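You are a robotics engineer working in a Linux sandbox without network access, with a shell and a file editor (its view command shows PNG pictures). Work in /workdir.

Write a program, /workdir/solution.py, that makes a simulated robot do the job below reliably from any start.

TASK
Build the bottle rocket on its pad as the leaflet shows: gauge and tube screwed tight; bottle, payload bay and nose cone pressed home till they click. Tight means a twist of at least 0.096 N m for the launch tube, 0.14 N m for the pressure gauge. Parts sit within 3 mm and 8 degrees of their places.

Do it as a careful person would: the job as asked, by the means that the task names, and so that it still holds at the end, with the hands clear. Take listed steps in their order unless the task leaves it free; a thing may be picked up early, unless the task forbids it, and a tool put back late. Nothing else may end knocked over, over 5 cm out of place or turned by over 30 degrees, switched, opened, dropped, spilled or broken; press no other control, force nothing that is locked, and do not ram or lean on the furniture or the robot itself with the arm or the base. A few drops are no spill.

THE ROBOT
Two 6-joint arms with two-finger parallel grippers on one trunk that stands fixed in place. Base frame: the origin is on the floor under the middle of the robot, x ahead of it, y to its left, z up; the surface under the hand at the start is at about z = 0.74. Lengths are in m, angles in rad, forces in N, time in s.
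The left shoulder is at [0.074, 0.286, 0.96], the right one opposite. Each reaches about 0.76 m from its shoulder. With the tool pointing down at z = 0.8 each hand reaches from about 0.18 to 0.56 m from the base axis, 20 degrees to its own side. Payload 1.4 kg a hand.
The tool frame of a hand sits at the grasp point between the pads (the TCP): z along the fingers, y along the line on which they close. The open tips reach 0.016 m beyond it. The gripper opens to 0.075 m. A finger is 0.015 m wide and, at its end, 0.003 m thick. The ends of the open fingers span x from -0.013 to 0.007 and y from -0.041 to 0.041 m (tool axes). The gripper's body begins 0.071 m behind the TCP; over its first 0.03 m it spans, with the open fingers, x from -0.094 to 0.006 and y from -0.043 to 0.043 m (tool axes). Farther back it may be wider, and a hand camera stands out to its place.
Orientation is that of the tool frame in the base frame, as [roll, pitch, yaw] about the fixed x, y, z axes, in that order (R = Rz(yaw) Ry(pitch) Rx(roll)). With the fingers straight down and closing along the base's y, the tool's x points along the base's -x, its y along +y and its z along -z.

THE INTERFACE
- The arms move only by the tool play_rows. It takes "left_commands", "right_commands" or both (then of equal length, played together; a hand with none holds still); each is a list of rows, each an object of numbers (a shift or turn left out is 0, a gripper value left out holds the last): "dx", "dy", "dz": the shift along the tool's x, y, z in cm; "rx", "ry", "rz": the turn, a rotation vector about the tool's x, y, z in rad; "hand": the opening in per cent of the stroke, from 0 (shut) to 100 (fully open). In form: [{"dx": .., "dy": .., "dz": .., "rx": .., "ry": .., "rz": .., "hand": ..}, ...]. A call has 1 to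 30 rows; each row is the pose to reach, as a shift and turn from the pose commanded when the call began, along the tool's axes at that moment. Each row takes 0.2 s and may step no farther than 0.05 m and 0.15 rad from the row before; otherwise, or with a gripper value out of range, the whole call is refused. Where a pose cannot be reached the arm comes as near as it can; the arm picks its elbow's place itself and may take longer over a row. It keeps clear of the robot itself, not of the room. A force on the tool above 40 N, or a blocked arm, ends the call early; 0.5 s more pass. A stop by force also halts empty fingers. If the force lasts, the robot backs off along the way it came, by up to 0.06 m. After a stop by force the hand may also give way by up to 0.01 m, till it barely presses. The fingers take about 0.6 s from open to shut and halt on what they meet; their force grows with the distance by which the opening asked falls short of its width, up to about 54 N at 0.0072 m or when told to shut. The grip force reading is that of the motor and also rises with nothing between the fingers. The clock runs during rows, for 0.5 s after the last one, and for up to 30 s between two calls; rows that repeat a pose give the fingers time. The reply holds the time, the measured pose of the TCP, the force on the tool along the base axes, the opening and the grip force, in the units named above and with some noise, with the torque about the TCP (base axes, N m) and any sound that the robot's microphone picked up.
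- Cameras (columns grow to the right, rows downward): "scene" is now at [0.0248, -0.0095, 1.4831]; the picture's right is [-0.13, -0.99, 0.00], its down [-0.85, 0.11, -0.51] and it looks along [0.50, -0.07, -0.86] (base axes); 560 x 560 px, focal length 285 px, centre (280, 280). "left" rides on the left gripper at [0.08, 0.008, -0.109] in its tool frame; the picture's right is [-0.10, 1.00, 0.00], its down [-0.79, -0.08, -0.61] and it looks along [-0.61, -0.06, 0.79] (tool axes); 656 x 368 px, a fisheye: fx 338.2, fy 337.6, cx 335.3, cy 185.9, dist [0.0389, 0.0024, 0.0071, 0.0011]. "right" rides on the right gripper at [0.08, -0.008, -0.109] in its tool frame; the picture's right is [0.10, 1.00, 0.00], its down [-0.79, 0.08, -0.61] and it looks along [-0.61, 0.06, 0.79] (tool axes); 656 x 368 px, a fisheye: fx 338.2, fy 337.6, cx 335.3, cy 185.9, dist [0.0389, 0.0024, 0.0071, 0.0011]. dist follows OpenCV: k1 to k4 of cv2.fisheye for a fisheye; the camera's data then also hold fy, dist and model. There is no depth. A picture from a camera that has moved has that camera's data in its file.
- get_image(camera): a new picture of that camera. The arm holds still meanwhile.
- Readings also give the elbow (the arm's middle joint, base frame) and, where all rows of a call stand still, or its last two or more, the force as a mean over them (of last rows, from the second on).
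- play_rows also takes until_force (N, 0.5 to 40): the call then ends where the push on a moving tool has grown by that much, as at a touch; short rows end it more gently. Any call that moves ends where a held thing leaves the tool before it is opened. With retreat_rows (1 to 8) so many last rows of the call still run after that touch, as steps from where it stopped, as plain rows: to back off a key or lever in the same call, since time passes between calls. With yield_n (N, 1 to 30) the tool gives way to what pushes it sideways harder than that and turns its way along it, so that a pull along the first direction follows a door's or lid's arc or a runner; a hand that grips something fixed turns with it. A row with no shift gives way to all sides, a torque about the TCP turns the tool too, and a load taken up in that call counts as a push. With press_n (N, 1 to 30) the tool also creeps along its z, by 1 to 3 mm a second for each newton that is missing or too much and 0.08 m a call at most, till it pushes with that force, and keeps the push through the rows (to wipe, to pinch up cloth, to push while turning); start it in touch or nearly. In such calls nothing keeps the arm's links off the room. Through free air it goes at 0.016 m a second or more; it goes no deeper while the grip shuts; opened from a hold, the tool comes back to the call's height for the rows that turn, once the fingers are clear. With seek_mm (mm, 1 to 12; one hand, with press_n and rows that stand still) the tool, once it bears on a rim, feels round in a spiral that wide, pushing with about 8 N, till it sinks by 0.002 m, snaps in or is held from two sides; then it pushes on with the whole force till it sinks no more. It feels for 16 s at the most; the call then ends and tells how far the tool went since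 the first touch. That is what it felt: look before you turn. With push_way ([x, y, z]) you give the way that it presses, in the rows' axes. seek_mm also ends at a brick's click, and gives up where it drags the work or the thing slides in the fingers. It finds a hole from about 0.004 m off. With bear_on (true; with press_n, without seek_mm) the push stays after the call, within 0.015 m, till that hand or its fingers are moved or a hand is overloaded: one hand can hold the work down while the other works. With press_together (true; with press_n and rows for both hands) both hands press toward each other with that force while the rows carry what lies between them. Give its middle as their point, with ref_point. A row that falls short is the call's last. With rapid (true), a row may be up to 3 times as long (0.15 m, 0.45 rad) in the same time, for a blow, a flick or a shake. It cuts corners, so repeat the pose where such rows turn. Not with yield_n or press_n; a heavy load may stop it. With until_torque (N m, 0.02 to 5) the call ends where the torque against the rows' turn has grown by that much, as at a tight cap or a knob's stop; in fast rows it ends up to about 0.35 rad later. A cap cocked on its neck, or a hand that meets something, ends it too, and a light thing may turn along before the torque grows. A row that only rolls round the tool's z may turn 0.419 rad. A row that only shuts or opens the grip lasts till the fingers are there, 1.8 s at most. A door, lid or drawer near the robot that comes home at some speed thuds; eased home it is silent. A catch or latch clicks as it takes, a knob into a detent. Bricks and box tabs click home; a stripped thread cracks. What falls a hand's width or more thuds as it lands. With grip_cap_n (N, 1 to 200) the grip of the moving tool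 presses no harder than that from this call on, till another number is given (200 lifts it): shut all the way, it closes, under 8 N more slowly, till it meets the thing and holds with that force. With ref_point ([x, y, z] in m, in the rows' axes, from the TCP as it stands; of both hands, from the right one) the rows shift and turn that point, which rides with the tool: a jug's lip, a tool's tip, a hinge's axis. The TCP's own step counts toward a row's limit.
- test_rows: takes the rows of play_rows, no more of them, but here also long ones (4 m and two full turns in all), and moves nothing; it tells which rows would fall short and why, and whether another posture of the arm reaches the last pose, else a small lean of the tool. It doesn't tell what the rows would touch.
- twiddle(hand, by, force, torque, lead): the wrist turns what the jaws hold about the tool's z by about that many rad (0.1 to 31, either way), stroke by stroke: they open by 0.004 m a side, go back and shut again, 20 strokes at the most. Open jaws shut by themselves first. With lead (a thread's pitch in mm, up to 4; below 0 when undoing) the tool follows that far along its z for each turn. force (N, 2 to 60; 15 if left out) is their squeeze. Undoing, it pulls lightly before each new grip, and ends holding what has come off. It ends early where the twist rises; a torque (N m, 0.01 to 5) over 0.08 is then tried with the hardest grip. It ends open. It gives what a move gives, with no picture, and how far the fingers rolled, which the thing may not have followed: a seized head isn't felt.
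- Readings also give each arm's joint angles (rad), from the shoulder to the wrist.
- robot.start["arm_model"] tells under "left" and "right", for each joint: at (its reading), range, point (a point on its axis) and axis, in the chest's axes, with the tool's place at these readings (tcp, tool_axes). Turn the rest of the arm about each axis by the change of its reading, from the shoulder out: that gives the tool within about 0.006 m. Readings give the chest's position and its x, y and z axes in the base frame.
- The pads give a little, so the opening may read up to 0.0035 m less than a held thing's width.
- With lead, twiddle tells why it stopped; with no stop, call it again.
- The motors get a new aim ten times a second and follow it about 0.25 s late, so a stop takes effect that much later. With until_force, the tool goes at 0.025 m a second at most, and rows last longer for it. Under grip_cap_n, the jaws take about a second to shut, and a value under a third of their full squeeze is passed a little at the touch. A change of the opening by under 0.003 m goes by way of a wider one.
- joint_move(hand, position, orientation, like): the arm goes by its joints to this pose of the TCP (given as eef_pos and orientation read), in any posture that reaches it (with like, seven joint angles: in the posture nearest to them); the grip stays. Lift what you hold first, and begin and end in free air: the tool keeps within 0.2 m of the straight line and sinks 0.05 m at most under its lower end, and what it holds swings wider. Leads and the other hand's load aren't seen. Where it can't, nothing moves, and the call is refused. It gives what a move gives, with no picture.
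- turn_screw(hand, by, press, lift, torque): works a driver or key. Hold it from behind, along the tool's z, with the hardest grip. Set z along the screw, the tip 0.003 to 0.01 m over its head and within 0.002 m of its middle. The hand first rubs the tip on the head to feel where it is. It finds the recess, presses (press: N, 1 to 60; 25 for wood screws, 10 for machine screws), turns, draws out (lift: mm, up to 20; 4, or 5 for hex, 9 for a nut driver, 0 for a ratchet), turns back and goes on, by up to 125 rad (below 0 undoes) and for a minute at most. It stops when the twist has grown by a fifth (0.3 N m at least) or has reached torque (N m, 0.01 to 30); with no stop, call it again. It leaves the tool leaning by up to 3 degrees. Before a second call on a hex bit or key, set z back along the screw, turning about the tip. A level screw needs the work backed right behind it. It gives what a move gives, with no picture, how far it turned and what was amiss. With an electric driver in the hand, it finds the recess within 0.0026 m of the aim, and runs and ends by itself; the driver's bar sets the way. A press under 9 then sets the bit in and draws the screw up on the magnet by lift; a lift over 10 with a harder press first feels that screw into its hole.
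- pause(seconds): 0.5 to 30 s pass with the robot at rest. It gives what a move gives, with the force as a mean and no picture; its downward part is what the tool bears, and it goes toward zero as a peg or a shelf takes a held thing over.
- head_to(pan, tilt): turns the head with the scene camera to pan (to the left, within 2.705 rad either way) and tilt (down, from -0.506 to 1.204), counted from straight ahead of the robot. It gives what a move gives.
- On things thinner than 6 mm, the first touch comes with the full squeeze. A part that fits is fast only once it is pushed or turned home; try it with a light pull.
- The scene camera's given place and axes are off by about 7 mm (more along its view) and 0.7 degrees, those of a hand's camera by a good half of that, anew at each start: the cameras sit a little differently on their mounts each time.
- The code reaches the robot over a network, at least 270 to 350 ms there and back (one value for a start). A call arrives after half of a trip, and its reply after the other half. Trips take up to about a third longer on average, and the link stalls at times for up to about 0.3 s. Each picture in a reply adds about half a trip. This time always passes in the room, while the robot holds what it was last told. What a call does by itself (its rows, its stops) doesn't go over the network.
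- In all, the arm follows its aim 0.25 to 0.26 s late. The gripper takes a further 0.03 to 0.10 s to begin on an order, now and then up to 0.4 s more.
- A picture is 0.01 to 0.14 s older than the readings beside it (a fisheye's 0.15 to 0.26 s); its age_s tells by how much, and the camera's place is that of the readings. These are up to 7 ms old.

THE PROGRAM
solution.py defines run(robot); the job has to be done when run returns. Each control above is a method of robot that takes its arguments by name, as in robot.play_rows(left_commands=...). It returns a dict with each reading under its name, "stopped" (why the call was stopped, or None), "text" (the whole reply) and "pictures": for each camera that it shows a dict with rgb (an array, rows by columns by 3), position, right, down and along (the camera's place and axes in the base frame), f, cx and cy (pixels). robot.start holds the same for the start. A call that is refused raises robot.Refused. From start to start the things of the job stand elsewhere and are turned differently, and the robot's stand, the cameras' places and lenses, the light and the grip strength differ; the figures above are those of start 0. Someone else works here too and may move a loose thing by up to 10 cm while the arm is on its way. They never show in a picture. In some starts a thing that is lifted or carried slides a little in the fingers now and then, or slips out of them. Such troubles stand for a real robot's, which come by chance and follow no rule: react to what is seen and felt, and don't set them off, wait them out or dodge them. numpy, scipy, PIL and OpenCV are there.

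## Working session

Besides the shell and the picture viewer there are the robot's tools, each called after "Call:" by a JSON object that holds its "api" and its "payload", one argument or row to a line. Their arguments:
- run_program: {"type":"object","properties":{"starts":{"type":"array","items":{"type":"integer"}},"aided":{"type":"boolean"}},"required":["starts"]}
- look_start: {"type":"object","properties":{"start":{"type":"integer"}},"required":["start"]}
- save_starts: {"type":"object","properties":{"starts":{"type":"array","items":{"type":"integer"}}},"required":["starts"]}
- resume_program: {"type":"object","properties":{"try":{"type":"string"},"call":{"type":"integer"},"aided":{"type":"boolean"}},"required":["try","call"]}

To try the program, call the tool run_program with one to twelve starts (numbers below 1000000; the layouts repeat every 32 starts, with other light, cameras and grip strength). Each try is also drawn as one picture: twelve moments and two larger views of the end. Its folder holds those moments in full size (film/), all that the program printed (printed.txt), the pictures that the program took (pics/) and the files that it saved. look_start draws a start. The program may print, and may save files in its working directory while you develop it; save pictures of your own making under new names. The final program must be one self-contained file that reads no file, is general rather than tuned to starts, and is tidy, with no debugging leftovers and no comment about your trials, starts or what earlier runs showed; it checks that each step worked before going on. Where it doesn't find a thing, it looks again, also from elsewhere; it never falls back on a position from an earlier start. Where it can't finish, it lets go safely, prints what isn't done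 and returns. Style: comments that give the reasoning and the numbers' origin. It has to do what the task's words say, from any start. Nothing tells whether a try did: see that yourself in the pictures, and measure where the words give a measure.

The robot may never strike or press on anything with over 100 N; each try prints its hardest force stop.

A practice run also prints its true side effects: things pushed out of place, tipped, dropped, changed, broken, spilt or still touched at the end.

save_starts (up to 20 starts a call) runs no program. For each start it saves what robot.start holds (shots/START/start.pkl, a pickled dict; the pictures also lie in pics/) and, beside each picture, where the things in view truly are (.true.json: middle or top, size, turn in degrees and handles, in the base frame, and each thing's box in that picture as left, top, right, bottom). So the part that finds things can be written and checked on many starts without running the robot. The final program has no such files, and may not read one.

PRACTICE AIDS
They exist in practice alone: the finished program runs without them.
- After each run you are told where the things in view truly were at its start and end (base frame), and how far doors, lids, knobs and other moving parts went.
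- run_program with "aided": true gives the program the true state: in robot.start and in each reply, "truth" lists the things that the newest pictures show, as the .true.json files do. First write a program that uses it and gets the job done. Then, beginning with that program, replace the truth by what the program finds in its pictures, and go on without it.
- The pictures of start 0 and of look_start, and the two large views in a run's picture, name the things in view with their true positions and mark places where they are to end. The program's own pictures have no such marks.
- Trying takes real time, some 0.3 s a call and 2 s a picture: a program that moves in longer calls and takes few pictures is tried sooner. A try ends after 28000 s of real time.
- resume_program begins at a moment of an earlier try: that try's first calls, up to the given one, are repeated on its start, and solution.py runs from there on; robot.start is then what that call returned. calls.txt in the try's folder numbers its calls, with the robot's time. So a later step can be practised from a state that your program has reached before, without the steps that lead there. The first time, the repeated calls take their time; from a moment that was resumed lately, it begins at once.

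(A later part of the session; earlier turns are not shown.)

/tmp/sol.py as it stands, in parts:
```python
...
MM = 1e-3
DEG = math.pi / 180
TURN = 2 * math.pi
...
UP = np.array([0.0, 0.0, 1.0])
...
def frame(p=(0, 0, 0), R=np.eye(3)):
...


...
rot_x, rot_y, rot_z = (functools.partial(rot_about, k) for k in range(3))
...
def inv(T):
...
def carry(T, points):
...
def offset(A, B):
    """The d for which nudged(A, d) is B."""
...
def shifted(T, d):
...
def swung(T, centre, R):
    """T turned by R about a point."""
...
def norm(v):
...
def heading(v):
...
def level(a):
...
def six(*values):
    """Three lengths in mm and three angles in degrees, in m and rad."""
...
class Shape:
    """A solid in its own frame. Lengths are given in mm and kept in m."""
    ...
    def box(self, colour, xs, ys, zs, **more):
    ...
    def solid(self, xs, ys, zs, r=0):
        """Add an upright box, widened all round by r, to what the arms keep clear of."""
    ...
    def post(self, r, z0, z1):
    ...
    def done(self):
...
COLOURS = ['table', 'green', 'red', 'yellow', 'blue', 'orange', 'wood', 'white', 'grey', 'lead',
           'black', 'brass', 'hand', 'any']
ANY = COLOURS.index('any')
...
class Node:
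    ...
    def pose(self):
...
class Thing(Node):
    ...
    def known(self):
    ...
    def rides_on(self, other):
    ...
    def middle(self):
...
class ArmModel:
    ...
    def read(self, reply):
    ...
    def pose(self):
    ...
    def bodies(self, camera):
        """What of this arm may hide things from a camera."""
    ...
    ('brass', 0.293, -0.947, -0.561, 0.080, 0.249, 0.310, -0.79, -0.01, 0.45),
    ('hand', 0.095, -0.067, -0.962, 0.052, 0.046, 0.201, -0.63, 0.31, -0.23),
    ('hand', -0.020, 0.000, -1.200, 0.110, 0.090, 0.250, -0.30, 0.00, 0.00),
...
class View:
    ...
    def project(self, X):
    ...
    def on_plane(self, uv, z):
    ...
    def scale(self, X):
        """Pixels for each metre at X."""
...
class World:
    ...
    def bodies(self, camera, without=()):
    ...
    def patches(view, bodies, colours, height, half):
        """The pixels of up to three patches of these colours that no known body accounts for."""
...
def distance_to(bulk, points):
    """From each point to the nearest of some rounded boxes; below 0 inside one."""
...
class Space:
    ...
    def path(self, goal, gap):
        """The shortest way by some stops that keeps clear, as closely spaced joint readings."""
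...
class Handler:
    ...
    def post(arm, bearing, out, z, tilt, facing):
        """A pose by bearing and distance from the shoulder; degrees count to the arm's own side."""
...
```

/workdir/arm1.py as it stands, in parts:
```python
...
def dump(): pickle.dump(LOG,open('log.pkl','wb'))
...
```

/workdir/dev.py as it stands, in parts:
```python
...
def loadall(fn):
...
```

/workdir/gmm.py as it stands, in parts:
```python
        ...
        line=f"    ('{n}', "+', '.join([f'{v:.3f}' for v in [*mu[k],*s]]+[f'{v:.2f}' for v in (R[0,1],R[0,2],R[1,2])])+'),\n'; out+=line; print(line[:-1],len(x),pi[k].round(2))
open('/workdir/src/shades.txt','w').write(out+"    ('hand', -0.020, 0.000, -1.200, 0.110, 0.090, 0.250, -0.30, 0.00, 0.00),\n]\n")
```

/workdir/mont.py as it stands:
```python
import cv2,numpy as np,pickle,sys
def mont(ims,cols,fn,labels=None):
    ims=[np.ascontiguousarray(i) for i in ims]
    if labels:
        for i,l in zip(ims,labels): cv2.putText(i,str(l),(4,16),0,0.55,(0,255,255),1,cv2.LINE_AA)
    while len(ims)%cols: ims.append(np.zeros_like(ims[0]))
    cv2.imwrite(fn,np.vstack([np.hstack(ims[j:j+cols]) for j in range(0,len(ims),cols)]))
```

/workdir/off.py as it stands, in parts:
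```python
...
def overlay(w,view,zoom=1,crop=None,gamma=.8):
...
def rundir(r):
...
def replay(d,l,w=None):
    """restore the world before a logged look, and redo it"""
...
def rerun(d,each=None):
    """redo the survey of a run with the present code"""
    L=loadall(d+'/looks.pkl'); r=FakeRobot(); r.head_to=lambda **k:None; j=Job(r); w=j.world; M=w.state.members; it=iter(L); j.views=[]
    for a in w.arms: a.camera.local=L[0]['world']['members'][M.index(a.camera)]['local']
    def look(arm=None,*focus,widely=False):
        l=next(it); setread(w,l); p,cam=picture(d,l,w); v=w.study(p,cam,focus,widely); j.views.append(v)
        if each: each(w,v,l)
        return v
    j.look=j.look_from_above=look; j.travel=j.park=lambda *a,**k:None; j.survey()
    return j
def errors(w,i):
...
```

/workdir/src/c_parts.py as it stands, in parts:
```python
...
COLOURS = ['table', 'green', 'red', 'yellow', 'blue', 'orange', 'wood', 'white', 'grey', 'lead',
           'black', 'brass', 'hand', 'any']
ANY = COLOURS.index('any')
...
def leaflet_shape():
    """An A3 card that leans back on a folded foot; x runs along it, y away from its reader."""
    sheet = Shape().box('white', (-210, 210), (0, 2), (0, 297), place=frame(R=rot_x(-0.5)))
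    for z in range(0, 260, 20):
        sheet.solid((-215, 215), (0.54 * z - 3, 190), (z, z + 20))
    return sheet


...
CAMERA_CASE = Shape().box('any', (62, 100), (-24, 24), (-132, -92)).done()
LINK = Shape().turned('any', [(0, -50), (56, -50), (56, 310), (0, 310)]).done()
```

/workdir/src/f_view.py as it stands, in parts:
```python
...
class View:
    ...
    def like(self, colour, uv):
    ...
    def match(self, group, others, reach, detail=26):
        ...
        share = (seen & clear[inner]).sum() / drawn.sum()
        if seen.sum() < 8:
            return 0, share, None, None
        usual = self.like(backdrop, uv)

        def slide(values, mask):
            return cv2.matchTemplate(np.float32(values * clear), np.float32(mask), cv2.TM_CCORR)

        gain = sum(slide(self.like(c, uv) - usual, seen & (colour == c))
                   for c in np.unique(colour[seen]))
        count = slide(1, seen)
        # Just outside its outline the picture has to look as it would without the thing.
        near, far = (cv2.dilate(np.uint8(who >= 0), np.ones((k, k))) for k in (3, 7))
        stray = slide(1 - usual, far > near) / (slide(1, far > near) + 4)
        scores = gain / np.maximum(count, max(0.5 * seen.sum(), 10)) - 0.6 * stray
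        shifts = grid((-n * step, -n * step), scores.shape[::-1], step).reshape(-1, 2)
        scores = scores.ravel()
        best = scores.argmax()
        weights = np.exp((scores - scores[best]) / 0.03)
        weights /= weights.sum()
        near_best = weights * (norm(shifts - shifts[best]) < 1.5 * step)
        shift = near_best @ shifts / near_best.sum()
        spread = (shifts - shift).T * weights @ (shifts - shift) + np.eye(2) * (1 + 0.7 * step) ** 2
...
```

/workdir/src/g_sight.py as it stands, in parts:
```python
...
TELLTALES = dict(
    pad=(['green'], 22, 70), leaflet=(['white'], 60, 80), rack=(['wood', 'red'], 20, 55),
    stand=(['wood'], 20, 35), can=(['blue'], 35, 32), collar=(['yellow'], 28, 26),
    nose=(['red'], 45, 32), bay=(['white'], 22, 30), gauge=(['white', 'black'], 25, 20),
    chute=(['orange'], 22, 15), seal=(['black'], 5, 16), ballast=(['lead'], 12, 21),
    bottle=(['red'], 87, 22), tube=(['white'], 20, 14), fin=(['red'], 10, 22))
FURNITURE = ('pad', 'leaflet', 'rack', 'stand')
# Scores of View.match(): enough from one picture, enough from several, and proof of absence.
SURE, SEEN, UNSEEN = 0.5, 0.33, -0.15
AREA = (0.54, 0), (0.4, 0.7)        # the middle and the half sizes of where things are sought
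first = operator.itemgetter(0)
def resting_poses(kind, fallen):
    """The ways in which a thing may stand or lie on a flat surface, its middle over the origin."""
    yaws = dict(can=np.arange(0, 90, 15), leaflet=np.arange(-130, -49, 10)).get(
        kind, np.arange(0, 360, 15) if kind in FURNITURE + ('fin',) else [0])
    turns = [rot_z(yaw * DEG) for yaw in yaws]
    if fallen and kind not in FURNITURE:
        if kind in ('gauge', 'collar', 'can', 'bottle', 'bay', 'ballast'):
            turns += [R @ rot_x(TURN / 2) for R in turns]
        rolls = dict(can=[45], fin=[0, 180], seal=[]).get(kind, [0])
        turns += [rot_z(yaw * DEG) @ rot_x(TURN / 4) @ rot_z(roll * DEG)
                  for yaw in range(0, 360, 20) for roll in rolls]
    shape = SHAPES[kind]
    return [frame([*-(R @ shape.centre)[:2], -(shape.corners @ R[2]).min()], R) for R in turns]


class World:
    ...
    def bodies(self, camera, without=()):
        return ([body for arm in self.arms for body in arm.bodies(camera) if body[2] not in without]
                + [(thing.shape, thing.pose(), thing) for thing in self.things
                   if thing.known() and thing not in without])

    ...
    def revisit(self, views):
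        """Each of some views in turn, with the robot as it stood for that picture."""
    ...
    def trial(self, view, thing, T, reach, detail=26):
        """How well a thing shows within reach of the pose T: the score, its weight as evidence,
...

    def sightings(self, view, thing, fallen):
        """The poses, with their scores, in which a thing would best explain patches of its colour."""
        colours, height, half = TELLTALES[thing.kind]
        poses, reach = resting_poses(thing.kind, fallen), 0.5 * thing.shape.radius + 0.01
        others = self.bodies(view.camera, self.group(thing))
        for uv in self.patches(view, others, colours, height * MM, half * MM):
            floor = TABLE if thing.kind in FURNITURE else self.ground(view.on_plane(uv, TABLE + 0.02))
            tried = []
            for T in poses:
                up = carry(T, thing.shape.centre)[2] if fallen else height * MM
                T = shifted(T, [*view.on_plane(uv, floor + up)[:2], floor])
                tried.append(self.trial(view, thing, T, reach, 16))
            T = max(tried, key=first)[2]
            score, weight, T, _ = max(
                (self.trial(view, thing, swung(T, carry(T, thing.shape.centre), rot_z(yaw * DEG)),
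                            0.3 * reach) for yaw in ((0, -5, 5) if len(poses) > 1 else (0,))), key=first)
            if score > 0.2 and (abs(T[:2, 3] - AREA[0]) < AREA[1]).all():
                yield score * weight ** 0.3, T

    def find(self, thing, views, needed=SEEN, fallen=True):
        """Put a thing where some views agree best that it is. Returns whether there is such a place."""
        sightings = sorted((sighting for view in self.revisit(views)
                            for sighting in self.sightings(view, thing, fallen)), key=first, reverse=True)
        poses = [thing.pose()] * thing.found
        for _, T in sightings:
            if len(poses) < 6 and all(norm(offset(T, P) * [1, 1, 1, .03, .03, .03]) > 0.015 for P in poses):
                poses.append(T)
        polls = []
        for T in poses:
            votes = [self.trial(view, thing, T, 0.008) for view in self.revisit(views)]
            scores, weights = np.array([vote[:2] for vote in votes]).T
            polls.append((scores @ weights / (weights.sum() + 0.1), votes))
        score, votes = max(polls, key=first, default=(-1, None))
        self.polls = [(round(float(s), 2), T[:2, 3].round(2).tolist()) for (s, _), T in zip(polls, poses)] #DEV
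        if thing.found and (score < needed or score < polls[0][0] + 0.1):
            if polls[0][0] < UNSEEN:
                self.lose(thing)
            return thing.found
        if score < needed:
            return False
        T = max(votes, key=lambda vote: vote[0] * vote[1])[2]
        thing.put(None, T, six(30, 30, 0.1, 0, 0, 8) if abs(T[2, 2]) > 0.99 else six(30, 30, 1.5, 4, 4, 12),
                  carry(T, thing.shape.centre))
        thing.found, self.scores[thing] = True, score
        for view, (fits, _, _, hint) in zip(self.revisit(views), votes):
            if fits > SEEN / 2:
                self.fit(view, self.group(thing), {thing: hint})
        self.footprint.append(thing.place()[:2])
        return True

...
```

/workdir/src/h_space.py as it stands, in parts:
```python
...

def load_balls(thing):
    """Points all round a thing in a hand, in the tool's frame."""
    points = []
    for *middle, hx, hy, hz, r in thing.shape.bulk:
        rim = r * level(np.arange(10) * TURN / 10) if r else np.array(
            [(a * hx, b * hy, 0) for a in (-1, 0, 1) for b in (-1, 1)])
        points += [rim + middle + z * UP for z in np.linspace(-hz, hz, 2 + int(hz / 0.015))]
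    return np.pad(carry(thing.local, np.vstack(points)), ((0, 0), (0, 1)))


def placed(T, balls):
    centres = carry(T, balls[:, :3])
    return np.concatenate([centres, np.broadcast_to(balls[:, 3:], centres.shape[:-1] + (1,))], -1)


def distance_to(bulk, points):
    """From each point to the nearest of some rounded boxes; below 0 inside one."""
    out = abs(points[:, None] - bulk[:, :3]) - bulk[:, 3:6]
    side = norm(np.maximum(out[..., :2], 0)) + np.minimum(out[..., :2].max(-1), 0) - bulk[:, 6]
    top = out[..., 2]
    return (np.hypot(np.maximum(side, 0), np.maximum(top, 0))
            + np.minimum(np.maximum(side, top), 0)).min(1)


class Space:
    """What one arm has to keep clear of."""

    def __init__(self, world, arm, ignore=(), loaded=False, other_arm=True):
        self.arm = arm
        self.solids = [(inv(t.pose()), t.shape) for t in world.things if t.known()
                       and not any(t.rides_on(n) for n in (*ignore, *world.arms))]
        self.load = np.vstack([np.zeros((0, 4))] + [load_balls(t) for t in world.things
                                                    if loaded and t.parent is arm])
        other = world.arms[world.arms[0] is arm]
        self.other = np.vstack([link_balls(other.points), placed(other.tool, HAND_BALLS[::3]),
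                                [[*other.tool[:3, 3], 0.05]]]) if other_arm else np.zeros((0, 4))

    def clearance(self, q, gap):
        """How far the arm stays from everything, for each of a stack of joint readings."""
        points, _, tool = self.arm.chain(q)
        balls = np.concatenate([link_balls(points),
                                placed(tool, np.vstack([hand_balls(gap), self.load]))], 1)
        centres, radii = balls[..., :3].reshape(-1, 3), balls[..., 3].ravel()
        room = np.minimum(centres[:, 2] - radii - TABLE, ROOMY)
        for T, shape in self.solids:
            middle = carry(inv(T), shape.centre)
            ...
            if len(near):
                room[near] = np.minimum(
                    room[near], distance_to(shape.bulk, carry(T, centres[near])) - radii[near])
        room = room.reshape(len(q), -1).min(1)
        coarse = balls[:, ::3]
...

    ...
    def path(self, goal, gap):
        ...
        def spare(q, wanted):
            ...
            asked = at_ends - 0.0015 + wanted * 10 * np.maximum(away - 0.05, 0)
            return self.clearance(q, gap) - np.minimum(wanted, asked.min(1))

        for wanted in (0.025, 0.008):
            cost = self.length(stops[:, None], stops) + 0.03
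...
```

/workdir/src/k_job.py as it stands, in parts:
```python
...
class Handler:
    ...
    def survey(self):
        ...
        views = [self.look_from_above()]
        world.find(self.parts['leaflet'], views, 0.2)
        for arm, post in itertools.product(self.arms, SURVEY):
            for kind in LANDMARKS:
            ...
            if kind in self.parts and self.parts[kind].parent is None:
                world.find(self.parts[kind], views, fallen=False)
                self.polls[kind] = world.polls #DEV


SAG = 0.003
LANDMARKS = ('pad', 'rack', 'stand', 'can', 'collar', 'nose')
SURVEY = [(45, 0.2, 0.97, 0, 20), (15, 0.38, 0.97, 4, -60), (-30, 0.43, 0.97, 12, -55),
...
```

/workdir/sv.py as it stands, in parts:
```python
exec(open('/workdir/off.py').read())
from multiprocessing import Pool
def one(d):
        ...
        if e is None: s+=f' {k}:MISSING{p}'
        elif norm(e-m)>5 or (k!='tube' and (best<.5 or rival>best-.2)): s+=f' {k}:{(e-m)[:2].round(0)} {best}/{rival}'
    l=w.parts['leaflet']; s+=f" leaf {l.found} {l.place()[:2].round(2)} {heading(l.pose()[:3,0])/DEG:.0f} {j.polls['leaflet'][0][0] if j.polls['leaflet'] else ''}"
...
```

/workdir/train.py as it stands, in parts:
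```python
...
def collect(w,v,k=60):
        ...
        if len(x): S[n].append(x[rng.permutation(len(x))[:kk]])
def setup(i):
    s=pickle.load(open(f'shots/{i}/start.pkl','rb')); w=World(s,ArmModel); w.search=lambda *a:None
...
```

```bash
cd /workdir && export OMP_NUM_THREADS=1 OPENBLAS_NUM_THREADS=1 && python3 - <<'E'
s=open('src/c_parts.py').read()
s=s.replace("'black', 'brass', 'hand', 'any']","'black', 'brass', 'paper', 'hand', 'any']")
s=s.replace("""    sheet = Shape().box('white', (-210, 210), (0, 2), (0, 297), place=frame(R=rot_x(-0.5)))
""","""    slope = frame(R=rot_x(-0.5))
    sheet = (Shape().box('paper', (-210, 210), (0, 2), (0, 297), place=slope)
             .box('green', (115, 191), (-0.2, 1), (19, 74), place=slope))
""")
s=s.replace("LINK = Shape()","""TRUNK = (Shape().box('any', (-80, 160), (-435, 435), (795, 857))
         .solid((-80, 165), (-440, 440), (790, 862)).post(60, 857, 1500).done())
LINK = Shape()""")
open('src/c_parts.py','w').write(s)
s=open('src/shades.txt').read().replace("    ('hand', 0.095","    ('paper', 0.120, -0.090, 0.080, 0.035, 0.045, 0.300, -0.70, 0.00, 0.00),\n    ('hand', 0.095"); open('src/shades.txt','w').write(s)
s=open('src/g_sight.py').read()
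s=s.replace("leaflet=(['white'], 60, 80)","leaflet=(['paper'], 60, 80)")
s=s.replace("""                   if thing.known() and thing not in without])""","""                   if thing.known() and thing not in without] + [(TRUNK, np.eye(4), None)])""")
a=s.index("        sightings = sorted((sighting"); b=s.index("        score, votes = max(polls")
s=s[:a]+'''
        def poll(T):
            votes = [self.trial(view, thing, T, 0.008) for view in self.revisit(views)]
            scores, weights = np.array([vote[:2] for vote in votes]).T
            return scores @ weights / (weights.sum() + 0.1), votes

        poses = [thing.pose()] * thing.found
        polls = [poll(T) for T in poses]
        if not polls or polls[0][0] < SURE + 0.1:
            for _, T in sorted((sighting for view in self.revisit(views)
                                for sighting in self.sightings(view, thing, fallen)), key=first)[::-1]:
                apart = [norm(offset(T, P) / six(15, 15, 15, 30, 30, 30)) for P in poses]
                if len(poses) < 6 and min(apart, default=9) > 1:
                    poses.append(T)
                    polls.append(poll(T))
'''+s[b:]
open('src/g_sight.py','w').write(s)
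s=open('src/h_space.py').read()
s=s.replace("""                       and not any(t.rides_on(n) for n in (*ignore, *world.arms))]
""","""                       and not any(t.rides_on(n) for n in (*ignore, *world.arms))] + [(np.eye(4), TRUNK)]
""")
open('src/h_space.py','w').write(s)
E
cat > t.py <<'E'
exec(open('/workdir/off.py').read())
ims=[]
for i in (9,17,1,23):
    d=rundir(f'024_start{i}'); L=loadall(d+'/looks.pkl'); w,v=replay(d,L[0]); l=w.parts['leaflet']; w.find(l,[v],.2,False); print(i,w.polls,heading(l.pose()[:3,0])/DEG)
    T=l.pose()
    print([round(float(w.trial(v,l,swung(T,T[:3,3],rot_z(a*DEG)),.03,40)[0]),2) for a in range(-15,16,3)])
    uv=v.project(l.middle()).astype(int); ims.append(overlay(w,v,3,(uv[0]-80,uv[1]-60,uv[0]+80,uv[1]+60)))
cv2.imwrite('v/a.png',np.hstack(ims))
E
python3 t.py
```

```text
9 [] 0.0
[0.0, 0.0, 0.0, 0.0, 0.0, 0.0, 0.0, 0.0, 0.0, 0.0, 0.0]Traceback (most recent call last):
  File "/workdir/t.py", line 7, in <module>
    uv=v.project(l.middle()).astype(int); ims.append(overlay(w,v,3,(uv[0]-80,uv[1]-60,uv[0]+80,uv[1]+60)))
                                                     ~~~~~~~^^^^^^^^^^^^^^^^^^^^^^^^^^^^^^^^^^^^^^^^^^^^^
  File "<string>", line 30, in overlay
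  File "/tmp/sol.py", line 853, in outlines
    hits = self.cast(bodies, np.vstack([draft[2] for draft in drafts]))
                             ~~~~~~~~~^^^^^^^^^^^^^^^^^^^^^^^^^^^^^^^^
    return _nx.concatenate(arrs, 0, dtype=dtype, casting=casting)
           ~~~~~~~~~~~~~~~^^^^^^^^^^^^^^^^^^^^^^^^^^^^^^^^^^^^^^^
ValueError: need at least one array to concatenate
```

View /workdir/v/a.png

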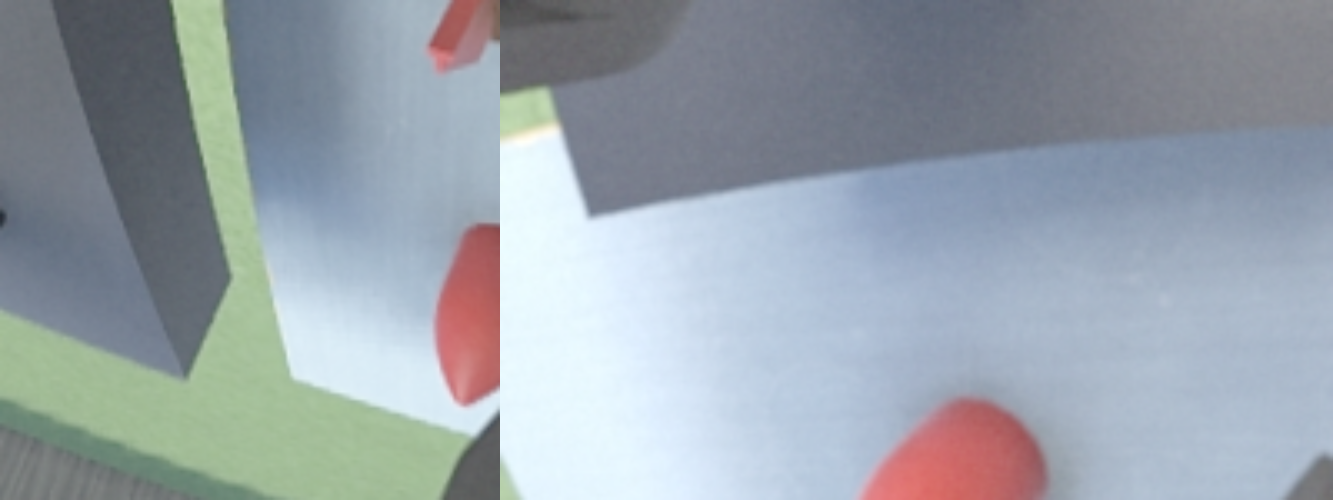

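```bash
cd /workdir && export OMP_NUM_THREADS=1 OPENBLAS_NUM_THREADS=1 && cat > t2.py <<'E'
exec(open('/workdir/off.py').read())
ims=[]
for i in (9,17,1,23):
    d=rundir(f'024_start{i}'); L=loadall(d+'/looks.pkl'); w,v=replay(d,L[0]); l=w.parts['leaflet']
    print(w.patches(v,w.bodies(v.camera),['paper'],.06,.08))
    ims.append(np.uint8(255*np.float32(v.likeness[[COLOURS.index(c) for c in('table','paper','white')]]).T.reshape(560,560,3))[100:400,100:500])
cv2.imwrite('v/a.png',np.hstack(ims))
E
python3 t2.py
```

```text
[[104.92 195.87]
 [219.98 376.62]
 [347.68 376.45]]
[[446.39 200.79]
 [301.77 219.3 ]
 [342.74 368.36]]
[[338.15 245.3 ]
 [127.38 223.71]
 [267.49 263.24]]
[[144.46 213.84]
 [182.62 213.83]
 [264.63 246.85]]
```

View /workdir/v/a.png

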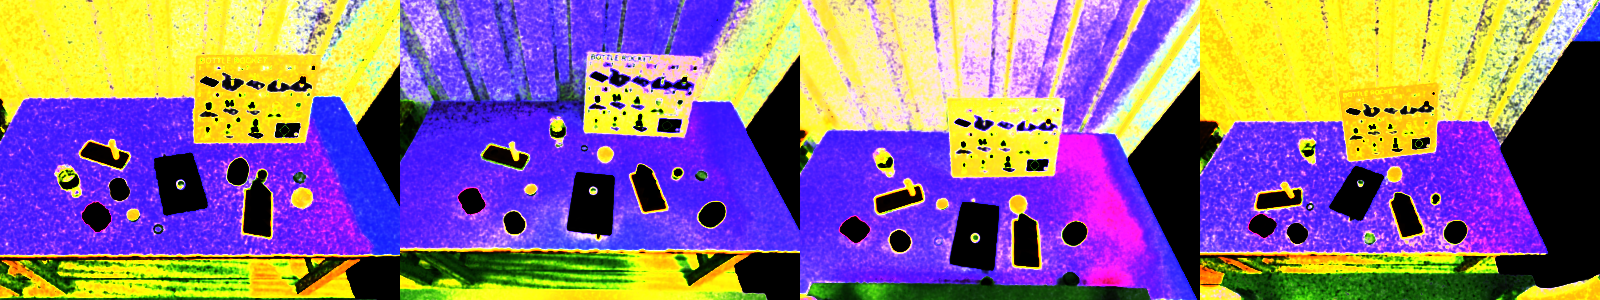

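```bash
cd /workdir && export OMP_NUM_THREADS=1 OPENBLAS_NUM_THREADS=1 && python3 - <<'E'
s=open('src/g_sight.py').read()
s=s.replace("leaflet=(['paper'], 60, 80)","leaflet=(['green'], 41, 32)")
s=s.replace("""                up = carry(T, thing.shape.centre)[2] if fallen else height * MM
                T = shifted(T, [*view.on_plane(uv, floor + up)[:2], floor])
                tried.append(self.trial(view, thing, T, reach, 16))
""","""                patch = carry(T, LEAFLET_PATCH if thing.kind == 'leaflet' else thing.shape.centre)
                up = patch[2] if fallen else height * MM
                T = shifted(T, [*(view.on_plane(uv, floor + up) - patch)[:2], floor])
                tried.append(self.trial(view, thing, T, reach, 16))
""").replace("0.5 * thing.shape.radius + 0.01","min(0.5 * thing.shape.radius + 0.01, 0.07)")
s=s.replace("FURNITURE = (","LEAFLET_PATCH = (0.153, 0.022, 0.041)       # its dark green picture of the rocket from above\nFURNITURE = (")
s=s.replace("np.arange(-130, -49, 10)","np.arange(-115, -64, 5)")
open('src/g_sight.py','w').write(s)
s=open('src/k_job.py').read()
s=s.replace("        world.find(self.parts['leaflet'], views, 0.2)\n","").replace("LANDMARKS = ('pad', ","LANDMARKS = ('pad', 'leaflet', ")
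open('src/k_job.py','w').write(s)
E
sed -i "s/l=w.parts\['leaflet'\]; w.find(l/w.find(w.parts['pad'],[v],.2,False); l=w.parts['leaflet']; w.find(l/" t.py; python3 t.py
```

```text
9 [(0.43, [0.77, -0.25])] -90.40438057017147
[0.39, 0.4, 0.42, 0.44, 0.46, 0.45, 0.46, 0.44, 0.4, 0.37, 0.34]
17 [] 0.0
[0.0, 0.0, 0.0, 0.0, 0.0, 0.0, 0.0, 0.0, 0.0, 0.0, 0.0]
1 [(0.48, [0.6, -0.09])] -89.29317214892973
[0.4, 0.44, 0.43, 0.47, 0.48, 0.51, 0.5, 0.46, 0.42, 0.41, 0.37]
23 [(0.35, [0.73, -0.08])] -81.28768799516126
[0.34, 0.36, 0.37, 0.41, 0.43, 0.43, 0.42, 0.4, 0.37, 0.35, 0.33]
```

View /workdir/v/a.png

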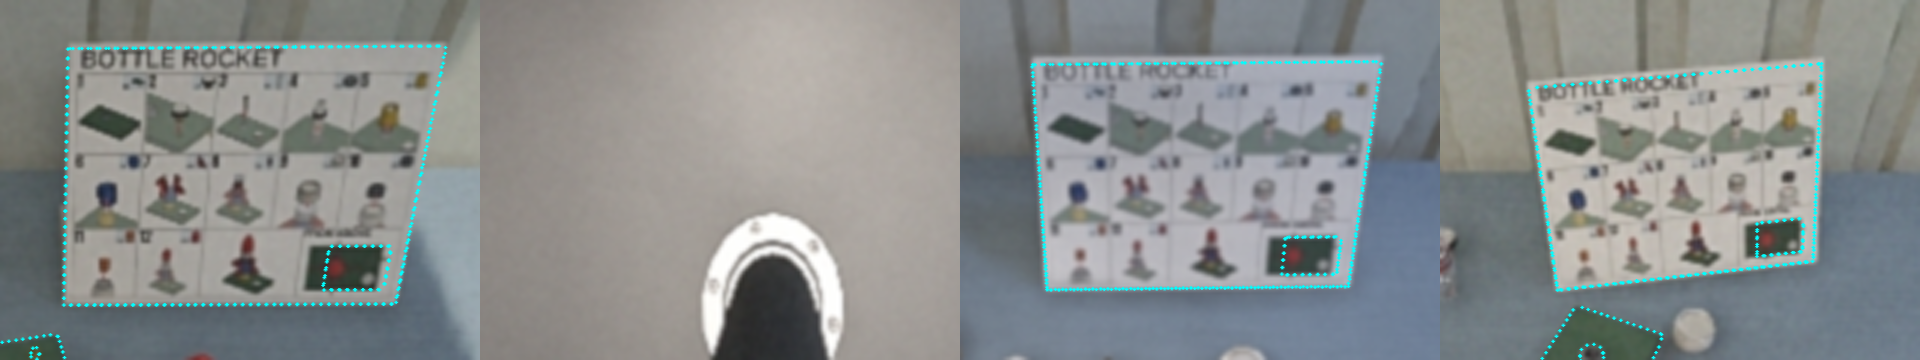

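```bash
cd /workdir && export OMP_NUM_THREADS=1 OPENBLAS_NUM_THREADS=1 && python3 - <<'E'
s=open('src/c_parts.py').read()
s=s.replace("(0, 2), (0, 297), place=slope","(0, 2), (0, 302), place=slope").replace("(115, 191), (-0.2, 1), (19, 74)","(94, 191), (-0.2, 1), (18, 75)").replace("An A3 card","A card")
open('src/c_parts.py','w').write(s)
s=open('src/g_sight.py').read()
s=s.replace("(0.153, 0.022, 0.041)","(0.143, 0.022, 0.041)").replace("if score > 0.2 and","if score > 0.05 and")
s=s.replace("""        if thing.found and (score < needed""","""        if thing.kind == 'leaflet':
            needed *= 0.5       # its print and the wall behind it cost it half of its score
        if thing.found and (score < needed""")
open('src/g_sight.py','w').write(s)
s=open('sv.py').read().replace("{best}/{rival}'","{best}/{rival}'+(f'{p[1][1]}' if rival>best-.2 and len(p)>1 else '')").replace("(best<.5 or","(best<.45 or").replace("norm(e-m)>5","norm(e-m)>7"); open('sv.py','w').write(s)
E
time python3 sv.py 024
```

```text
/024_start1 off [1. 4.]  seal:[-2. -0.] 0.53/0.48[0.21, -0.29] ballast:[ 1. -4.] 0.43/0.07 chute:MISSING[(0.23, [0.19, -0.02])] bottle:[3. 1.] 0.42/0 leaf True [ 0.61 -0.09] -88 0.52
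024_start11 off [3. 4.]  seal:[-2. -1.] 0.72/0.59[0.41, 0.42] bay:[3. 1.] 0.82/0.62[0.9, -0.0] leaf True [ 0.81 -0.2 ] -87 0.45
024_start14 off [ 5. -8.]  can:[6. 5.] 0.94/0 ballast:[-8.  0.] 0.52/0.0 bottle:[9. 0.] 0.61/-0.16 leaf True [ 0.77 -0.31] -83 0.52
024_start17 off [6. 1.]  bottle:[10. -1.] 0.42/0 leaf True [ 0.81 -0.18] -94 0.28
024_start22 off [4. 4.]  leaf True [ 0.63 -0.16] -86 0.51
024_start23 off [4. 1.]  bottle:[8. 0.] 0.43/-0.28 gauge:[5. 0.] 0.47/0.4[0.3, 0.03] leaf True [ 0.71 -0.06] -82 0.52
024_start24 off [ 5. -2.]  collar:[-2.  1.] 0.35/0 ballast:[-3.  0.] 0.46/0.34[0.89, -0.21] leaf True [ 0.61 -0.27] -85 0.49
024_start28 off [-14.   1.]  bottle:[-2.  3.] 0.41/0 leaf True [ 0.57 -0.28] -89 0.47
/024_start5 off [2. 8.]  bay:[ 6. -2.] 0.82/0.62[0.87, -0.05] leaf True [ 0.76 -0.23] -93 0.49
/024_start9 off [4. 4.]  bay:[ 6. -2.] 0.8/0.61[0.86, -0.07] leaf True [ 0.75 -0.25] -90 0.5
real	1m29.745s
user	2m27.082s
sys	0m1.139s
```

```bash
cd /workdir && export OMP_NUM_THREADS=1 OPENBLAS_NUM_THREADS=1 && cat gmm.py; python3 - <<'E'
s=open('src/g_sight.py').read()
s=s.replace("AREA = (0.54, 0), (0.4, 0.7) ","AREA = (0.49, 0), (0.35, 0.7)")
s=s.replace("""            if score > 0.05 and (abs(T[:2, 3] - AREA[0]) < AREA[1]).all():
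""","""            if score > 0.05 and (abs(T[:2, 3] - AREA[0]) < AREA[1]).all() and self.free(thing, T):
""")
s=s.replace("""    def sightings(""","""    def free(self, thing, T):
        \"\"\"Whether a thing could be at T without its middle being inside another.\"\"\"
        middle = carry(T, thing.shape.centre)
        return all(distance_to(t.shape.bulk, carry(inv(t.pose()), [middle])) > 0.002 for t in self.things
                   if t.known() and not t.rides_on(thing))

    def sightings(""")
open('src/g_sight.py','w').write(s)
s=open('src/k_job.py').read().replace("world.find(self.parts[kind], views, fallen=False)","world.find(self.parts[kind], views, SEEN / 2, fallen=False)"); open('src/k_job.py','w').write(s)
E
cat > t.py <<'E'
exec(open('/workdir/off.py').read())
ims=[]
for i,k in ((1,'chute'),(24,'collar'),(1,'ballast')):
    d=rundir(f'024_start{i}'); j=rerun(d); w=j.world; t=w.parts[k]; print(j.polls[k]); row=[]
    for v in w.revisit(j.views):
        s,wt,_,_=w.trial(v,t,t.pose(),.008)
        if wt>0:
            uv=v.project(t.middle()).astype(int); r=int(v.scale(t.middle())*.05)+4
            L=np.float32(v.likeness[[0,COLOURS.index(TELLTALES[k][0][0]),COLOURS.index('black')]]).T.reshape(*v.size[::-1],3)*255
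            c=lambda a:cv2.resize(np.pad(np.uint8(np.clip(a,0,255)),((99,99),(99,99),(0,0)))[uv[1]+99-r:uv[1]+99+r,uv[0]+99-r:uv[0]+99+r],(150,150))
            im=np.vstack([c(v.rgb[:,:,::-1]*1.5),c(L)]); cv2.putText(im,f'{s:.2f} w{wt:.1f}',(2,12),0,.45,(255,255,255)); row.append(im)
    ims+=row[:5]
cv2.imwrite('v/a.png',np.hstack(ims))
E
python3 t.py
```

```text
import pickle,numpy as np
S=pickle.load(open('/tmp/S.pkl','rb')); out='SHADES = [\n'; rng=np.random.default_rng(0)
for n,x in S.items():
    if n=='table':
        out+='''    ('table', 0.000, 0.000, -0.010, 0.021, 0.029, 0.140, -0.59, 0.00, 0.00),
    ('table', 0.015, -0.020, -0.240, 0.028, 0.038, 0.140, -0.70, 0.00, 0.00),
    ('table', 0.025, -0.035, 0.480, 0.022, 0.028, 0.160, -0.60, 0.00, 0.00),
'''; continue
    x=np.vstack(x).astype(float); K={'table':3,'white':2,'green':2,'hand':1,'wood':1,'black':1,'lead':1,'hand':1,'grey':1}.get(n,1)
    o=np.argsort(x[:,2]); r=np.zeros((len(x),K))
    for k,p in enumerate(np.array_split(o,K)): r[p,k]=1
    for it in range(60):
        pi=r.sum(0)/len(x); mu=r.T@x/r.sum(0)[:,None]; C=[((x-mu[k]).T*r[:,k])@(x-mu[k])/r[:,k].sum()+np.diag([.008,.008,.05])**2 for k in range(K)]
        p=np.stack([pi[k]*np.exp(-.5*(((x-mu[k])@np.linalg.inv(C[k]))*(x-mu[k])).sum(1))/np.sqrt(np.linalg.det(C[k]))/15.75 for k in range(K)],1)
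        r=p/(p.sum(1,keepdims=True)+0.02)
    for k in range(K):
        s=np.sqrt(np.diag(C[k])); R=C[k]/np.outer(s,s); s=s*1.15
        line=f"    ('{n}', "+', '.join([f'{v:.3f}' for v in [*mu[k],*s]]+[f'{v:.2f}' for v in (R[0,1],R[0,2],R[1,2])])+'),\n'; out+=line; print(line[:-1],len(x),pi[k].round(2))
open('/workdir/src/shades.txt','w').write(out+"    ('hand', -0.020, 0.000, -1.200, 0.110, 0.090, 0.250, -0.30, 0.00, 0.00),\n]\n")
[(0.23, [0.19, -0.02])]
[(0.36, [0.19, -0.0])]
[(0.43, [0.21, -0.28]), (-0.57, [0.7, 0.43])]
```

View /workdir/v/a.png

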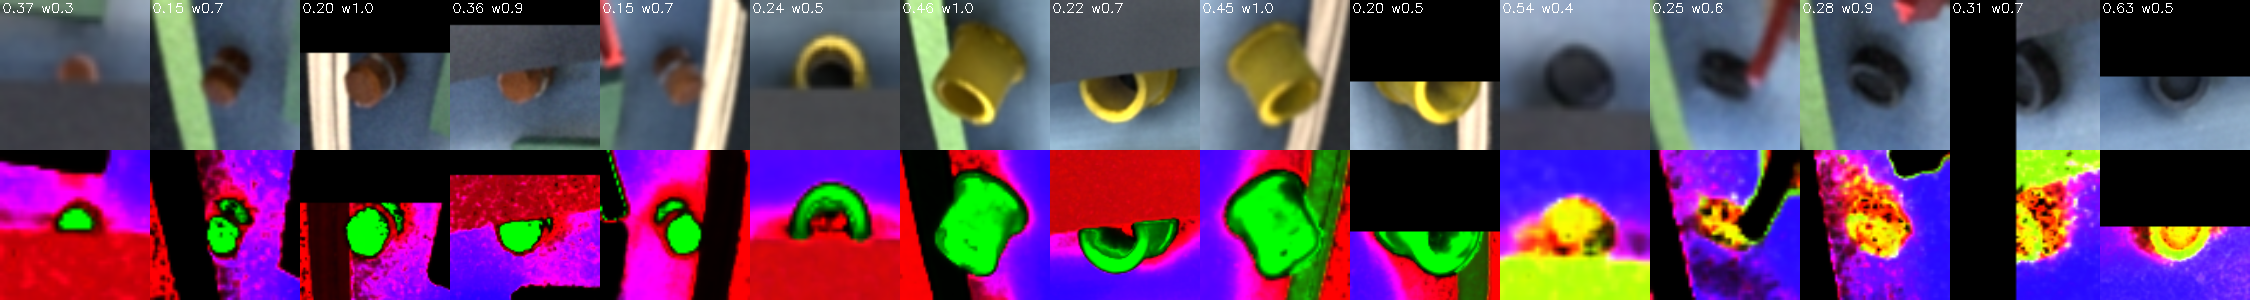

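```bash
cd /workdir && export OMP_NUM_THREADS=1 OPENBLAS_NUM_THREADS=1 && python3 - <<'E'
s=open('src/f_view.py').read()
a=s.index("        gain = sum(slide("); b=s.index("        scores = gain /")
s=s[:a]+'''        gains = {c: self.like(c, uv) - usual for c in np.unique(colour[seen])}
        gain = sum(slide(values, seen & (colour == c)) for c, values in gains.items())
        count = slide(1, seen)
        # Its colours have to end at its outline.
        near, far = (cv2.dilate(np.uint8(who >= 0), np.ones((k, k))) for k in (3, 7))
        stray = slide(np.max([0 * usual, *gains.values()], 0), far > near) / (slide(1, far > near) + 4)
'''+s[b:]
s=s.replace("- 0.6 * stray","- 0.8 * stray")
open('src/f_view.py','w').write(s)
s=open('gmm.py').read()
s=s.replace("""    ('table', 0.025, -0.035, 0.480""","""    ('table', -0.005, 0.000, -0.600, 0.030, 0.036, 0.170, -0.60, 0.00, 0.00),
    ('table', 0.025, -0.035, 0.480""").replace("    x=np.vstack(x)","    if n=='paper':\n        out+=\"    ('paper', 0.120, -0.090, 0.080, 0.035, 0.045, 0.300, -0.70, 0.00, 0.00),\\n\"; continue\n    x=np.vstack(x)").replace("'lead':1,'hand':1","'lead':2,'orange':2,'hand':1")
open('gmm.py','w').write(s)
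s=open('train.py').read()
a=s.index('def setup'); 
s=s[:a]+'''os.makedirs('colours',exist_ok=True)
def one(d):
    global S
    S={c:[] for c in COLOURS[:ANY]}
    j=rerun(d); w=j.world; E=errors(w,int(d.split('start')[1])); m=np.median([e for e in E.values() if e is not None],0)
    for v in w.revisit(j.views):
        w.scores={w.parts[k]:1 for k,e in E.items() if e is not None and norm(e-m)<12 and k!='bottle'}; w.scores.update({f:1 for a in w.arms for f in a.fingers if a.camera is v.camera})
        collect(w,v,40)
    pickle.dump(S,open('colours/'+os.path.basename(d)+'.pkl','wb'))
from multiprocessing import Pool
with Pool(2) as P: P.map(one,[d for p in sys.argv[1:] for d in sorted(glob.glob(f'/workdir/runs/{p}*'))])
S={c:[] for c in COLOURS[:ANY]}
for f in glob.glob('colours/*.pkl'):
    for n,x in pickle.load(open(f,'rb')).items(): S[n]+=x
pickle.dump(S,open('/tmp/S.pkl','wb'))
'''
open('train.py','w').write(s)
E
mkdir -p colours; ls -la /tmp/S.pkl && cp /tmp/S.pkl colours/old.pkl; python3 train.py 024 && python3 gmm.py && python3 sv.py 024
```

```text
-rw-r--r-- 1 agent agent 1154848 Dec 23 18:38 /tmp/S.pkl
    ('green', -0.131, -0.200, -0.774, 0.087, 0.077, 0.385, 0.45, 0.65, 0.01), 11550 0.12
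    ('green', -0.137, -0.286, -0.416, 0.031, 0.042, 0.127, -0.12, 0.34, 0.19), 11550 0.88
    ('red', 1.252, -0.194, -0.730, 0.154, 0.113, 0.239, -0.50, -0.41, 0.46), 9863 0.97
    ('yellow', 0.311, -1.382, -0.384, 0.049, 0.339, 0.335, -0.65, -0.50, 0.55), 7081 0.95
    ('blue', -0.529, 0.550, -0.769, 0.151, 0.090, 0.290, -0.87, 0.58, -0.66), 6598 0.97
    ('orange', 0.624, -0.528, -0.674, 0.079, 0.152, 0.316, -0.93, -0.25, 0.28), 5045 0.31
    ('orange', 0.645, -0.570, -0.229, 0.053, 0.117, 0.154, -0.90, -0.55, 0.47), 5045 0.68
    ('wood', 0.380, -0.455, -0.367, 0.040, 0.066, 0.263, -0.59, -0.14, -0.06), 11368 0.97
    ('white', 0.110, -0.092, 0.022, 0.050, 0.067, 0.195, -0.87, 0.07, 0.03), 11189 0.12
    ('white', 0.133, -0.113, 0.300, 0.024, 0.034, 0.194, -0.74, 0.09, -0.04), 11189 0.87
    ('grey', 0.081, -0.072, -0.502, 0.042, 0.044, 0.422, 0.09, 0.20, -0.06), 9759 0.97
    ('lead', 0.072, -0.013, -1.146, 0.047, 0.062, 0.291, -0.59, -0.08, 0.10), 6284 0.21
    ('lead', 0.101, -0.047, -0.617, 0.024, 0.034, 0.241, -0.63, 0.09, 0.01), 6284 0.78
    ('black', 0.072, -0.045, -0.972, 0.051, 0.049, 0.426, -0.72, 0.07, -0.18), 8541 0.99
    ('brass', 0.288, -0.922, -0.536, 0.082, 0.242, 0.311, -0.81, -0.01, 0.42), 2729 0.88
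    ('hand', 0.094, -0.069, -0.957, 0.054, 0.054, 0.197, -0.68, 0.27, -0.15), 8580 0.99
/024_start1 off [0. 4.]  seal:[-113. -420.] 0.41/0.36[0.2, -0.3] ballast:MISSING[(-0.18, [0.6, 0.39]), (-0.5, [0.69, 0.42])] leaf True [ 0.61 -0.09] -88 0.51
024_start11 off [3. 4.]  seal:[-2. -1.] 0.48/0.39[0.72, -0.1] leaf True [ 0.8 -0.2] -87 0.42
024_start14 off [ 4. -8.]  seal:[-42. 759.] 0.35/0.34[0.68, -0.15] can:[6. 5.] 0.95/0 ballast:[-7.  0.] 0.42/0.3[0.4, 0.62] bottle:[10. -0.] 0.62/0 leaf True [ 0.77 -0.31] -83 0.51
024_start17 off [5. 2.]  seal:[-128. -438.] 0.4/0.38[0.73, -0.01] ballast:[-313.  140.] 0.29/0.26[0.28, 0.36] bottle:[8. 0.] 0.49/-0.27 leaf True [ 0.81 -0.15] -94 0.21
024_start22 off [4. 4.]  leaf True [ 0.63 -0.16] -86 0.46
024_start23 off [4. 0.]  seal:[1. 1.] 0.49/0.38[0.31, 0.04] bottle:[8. 2.] 0.52/-0.2 gauge:[5. 0.] 0.47/0.29[0.3, 0.03] leaf True [ 0.71 -0.07] -82 0.47
024_start24 off [ 6. -3.]  seal:[ 0. -0.] 0.45/0.42[0.21, -0.19] leaf True [ 0.62 -0.26] -74 0.37
024_start28 off [-13.  -1.]  seal:[ 1. -0.] 0.5/0.4[0.2, 0.01] bottle:[-1.  4.] 0.43/0 leaf True [ 0.57 -0.29] -89 0.44
/024_start5 off [2. 8.]  seal:[-2. -0.] 0.48/0.37[0.37, -0.3] leaf True [ 0.76 -0.23] -93 0.5
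/024_start9 off [3. 4.]  seal:[-0. -0.] 0.48/0.38[0.59, -0.41] ballast:[ 6. -1.] 0.42/0.17 leaf True [ 0.75 -0.25] -90 0.48
```

```bash
cd /workdir && export OMP_NUM_THREADS=1 OPENBLAS_NUM_THREADS=1 && python3 - <<'E'
s=open('gmm.py').read().replace("""    ('table', -0.005, 0.000, -0.600, 0.030, 0.036, 0.170, -0.60, 0.00, 0.00),
""",""); open('gmm.py','w').write(s)
s=open('src/h_space.py').read()
a=s.index('def load_balls'); b=s.index('def placed')
s=s[:a]+s[b:]
a=s.index('def distance_to'); b=s.index('class Space')
s=s[:a]+s[b:]
s=s.replace("""        self.load = np.vstack([np.zeros((0, 4))] + [load_balls(t) for t in world.things
                                                    if loaded and t.parent is arm])""","""        self.load = np.vstack([np.zeros((0, 4))] + [np.pad(carry(t.local, t.shape.skin), ((0, 0), (0, 1)))
                                                    for t in world.things if loaded and t.parent is arm])""")
s=s.replace("""                room[near] = np.minimum(
                    room[near], distance_to(shape.bulk, carry(T, centres[near])) - radii[near])""","""                room[near] = np.minimum(room[near], shape.distance(carry(T, centres[near])) - radii[near])""")
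open('src/h_space.py','w').write(s)
s=open('src/b_shape.py').read()
s=s.replace("""        return self

    def edges(self, eye):""","""        skin = [np.zeros((0, 3))]       # points all round the bulk
        for *middle, hx, hy, hz, r in self.bulk:
            rim = r * level(np.arange(10) * TURN / 10) if r else np.array(
                [(a * hx, b * hy, 0) for a in (-1, 0, 1) for b in (-1, 1)])
            skin += [rim + middle + z * UP for z in np.linspace(-hz, hz, 2 + int(hz / 0.015))]
        self.skin = np.vstack(skin)
        return self

    def distance(self, points):
        \"\"\"From each point to the bulk; below 0 inside it.\"\"\"
        bulk = self.bulk
        out = abs(points[:, None] - bulk[:, :3]) - bulk[:, 3:6]
        side = norm(np.maximum(out[..., :2], 0)) + np.minimum(out[..., :2].max(-1), 0) - bulk[:, 6]
        top = out[..., 2]
        return (np.hypot(np.maximum(side, 0), np.maximum(top, 0))
                + np.minimum(np.maximum(side, top), 0)).min(1)

    def edges(self, eye):""")
open('src/b_shape.py','w').write(s)
s=open('src/g_sight.py').read()
a=s.index('    def free('); b=s.index('    def sightings(')
s=s[:a]+'''    def free(self, thing, T):
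        """Whether a thing could be at T without reaching deep into another."""
        points = carry(T, np.vstack([thing.shape.skin, thing.shape.centre]))
        return all(t.shape.distance(carry(inv(t.pose()), points)).min() > -0.005
                   for t in self.things if t.known() and not t.rides_on(thing))

'''+s[b:]
s=s.replace("and self.free(thing, T):","and (\n                    thing.kind in FURNITURE or self.free(thing, T)):")
open('src/g_sight.py','w').write(s)
E
python3 gmm.py >/dev/null && python3 sv.py 024
```

```text
/024_start1 off [1. 4.]  seal:[-2.  0.] 0.52/0.41[0.2, -0.28] leaf True [ 0.61 -0.09] -88 0.52
024_start11 off [3. 4.]  leaf True [ 0.8 -0.2] -87 0.42
024_start14 off [ 5. -8.]  can:[5. 5.] 0.95/0 ballast:[-8.  0.] 0.57/0.3 bottle:[9. 0.] 0.63/-0.1 leaf True [ 0.77 -0.31] -83 0.51
024_start17 off [6. 1.]  bottle:[10. -1.] 0.5/-0.28 leaf True [ 0.81 -0.15] -94 0.23
024_start22 off [4. 4.]  leaf True [ 0.63 -0.16] -86 0.46
024_start23 off [4. 0.]  bottle:[8. 2.] 0.52/-0.2 gauge:[5. 0.] 0.53/0.35[0.3, 0.03] leaf True [ 0.71 -0.07] -82 0.47
024_start24 off [ 6. -3.]  leaf True [ 0.62 -0.26] -75 0.38
024_start28 off [-13.   1.]  leaf True [ 0.57 -0.28] -89 0.43
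/024_start5 off [2. 8.]  leaf True [ 0.76 -0.23] -93 0.5
/024_start9 off [4. 4.]  leaf True [ 0.75 -0.25] -90 0.47
```

```bash
cd /workdir && export OMP_NUM_THREADS=1 OPENBLAS_NUM_THREADS=1 && python3 - <<'E'
s=open('src/k_job.py').read().replace("LANDMARKS = ('pad', 'leaflet', ","LANDMARKS = ('pad', "); open('src/k_job.py','w').write(s)
s=open('src/g_sight.py').read()
s=s.replace("""        T = max(votes, key=lambda vote: vote[0] * vote[1])[2]
""","""        T = max(votes, key=lambda vote: vote[0] * vote[1])[2]
        if len(resting_poses(thing.kind, fallen)) > 1:
            turned = [swung(T, T[:3, 3], rot_z(yaw * DEG)) for yaw in (0, -3, 3, -7, 7)]
            (score, votes), T = max(((poll(T), T) for T in turned), key=lambda p: p[0][0])
""")
open('src/g_sight.py','w').write(s)
E
python3 sv.py 024 | sed 's/.*leaf/leaf/' | paste -sd' '
```

```text
leaf True [ 0.61 -0.09] -88 0.5 leaf True [ 0.81 -0.2 ] -87 0.42 leaf True [ 0.77 -0.31] -83 0.49 leaf True [ 0.81 -0.22] -94 0.22 leaf True [ 0.63 -0.16] -86 0.42 leaf True [ 0.71 -0.06] -82 0.35 leaf True [ 0.61 -0.27] -85 0.44 leaf True [ 0.57 -0.29] -89 0.36 leaf True [ 0.76 -0.23] -92 0.48 leaf True [ 0.75 -0.25] -89 0.47
```

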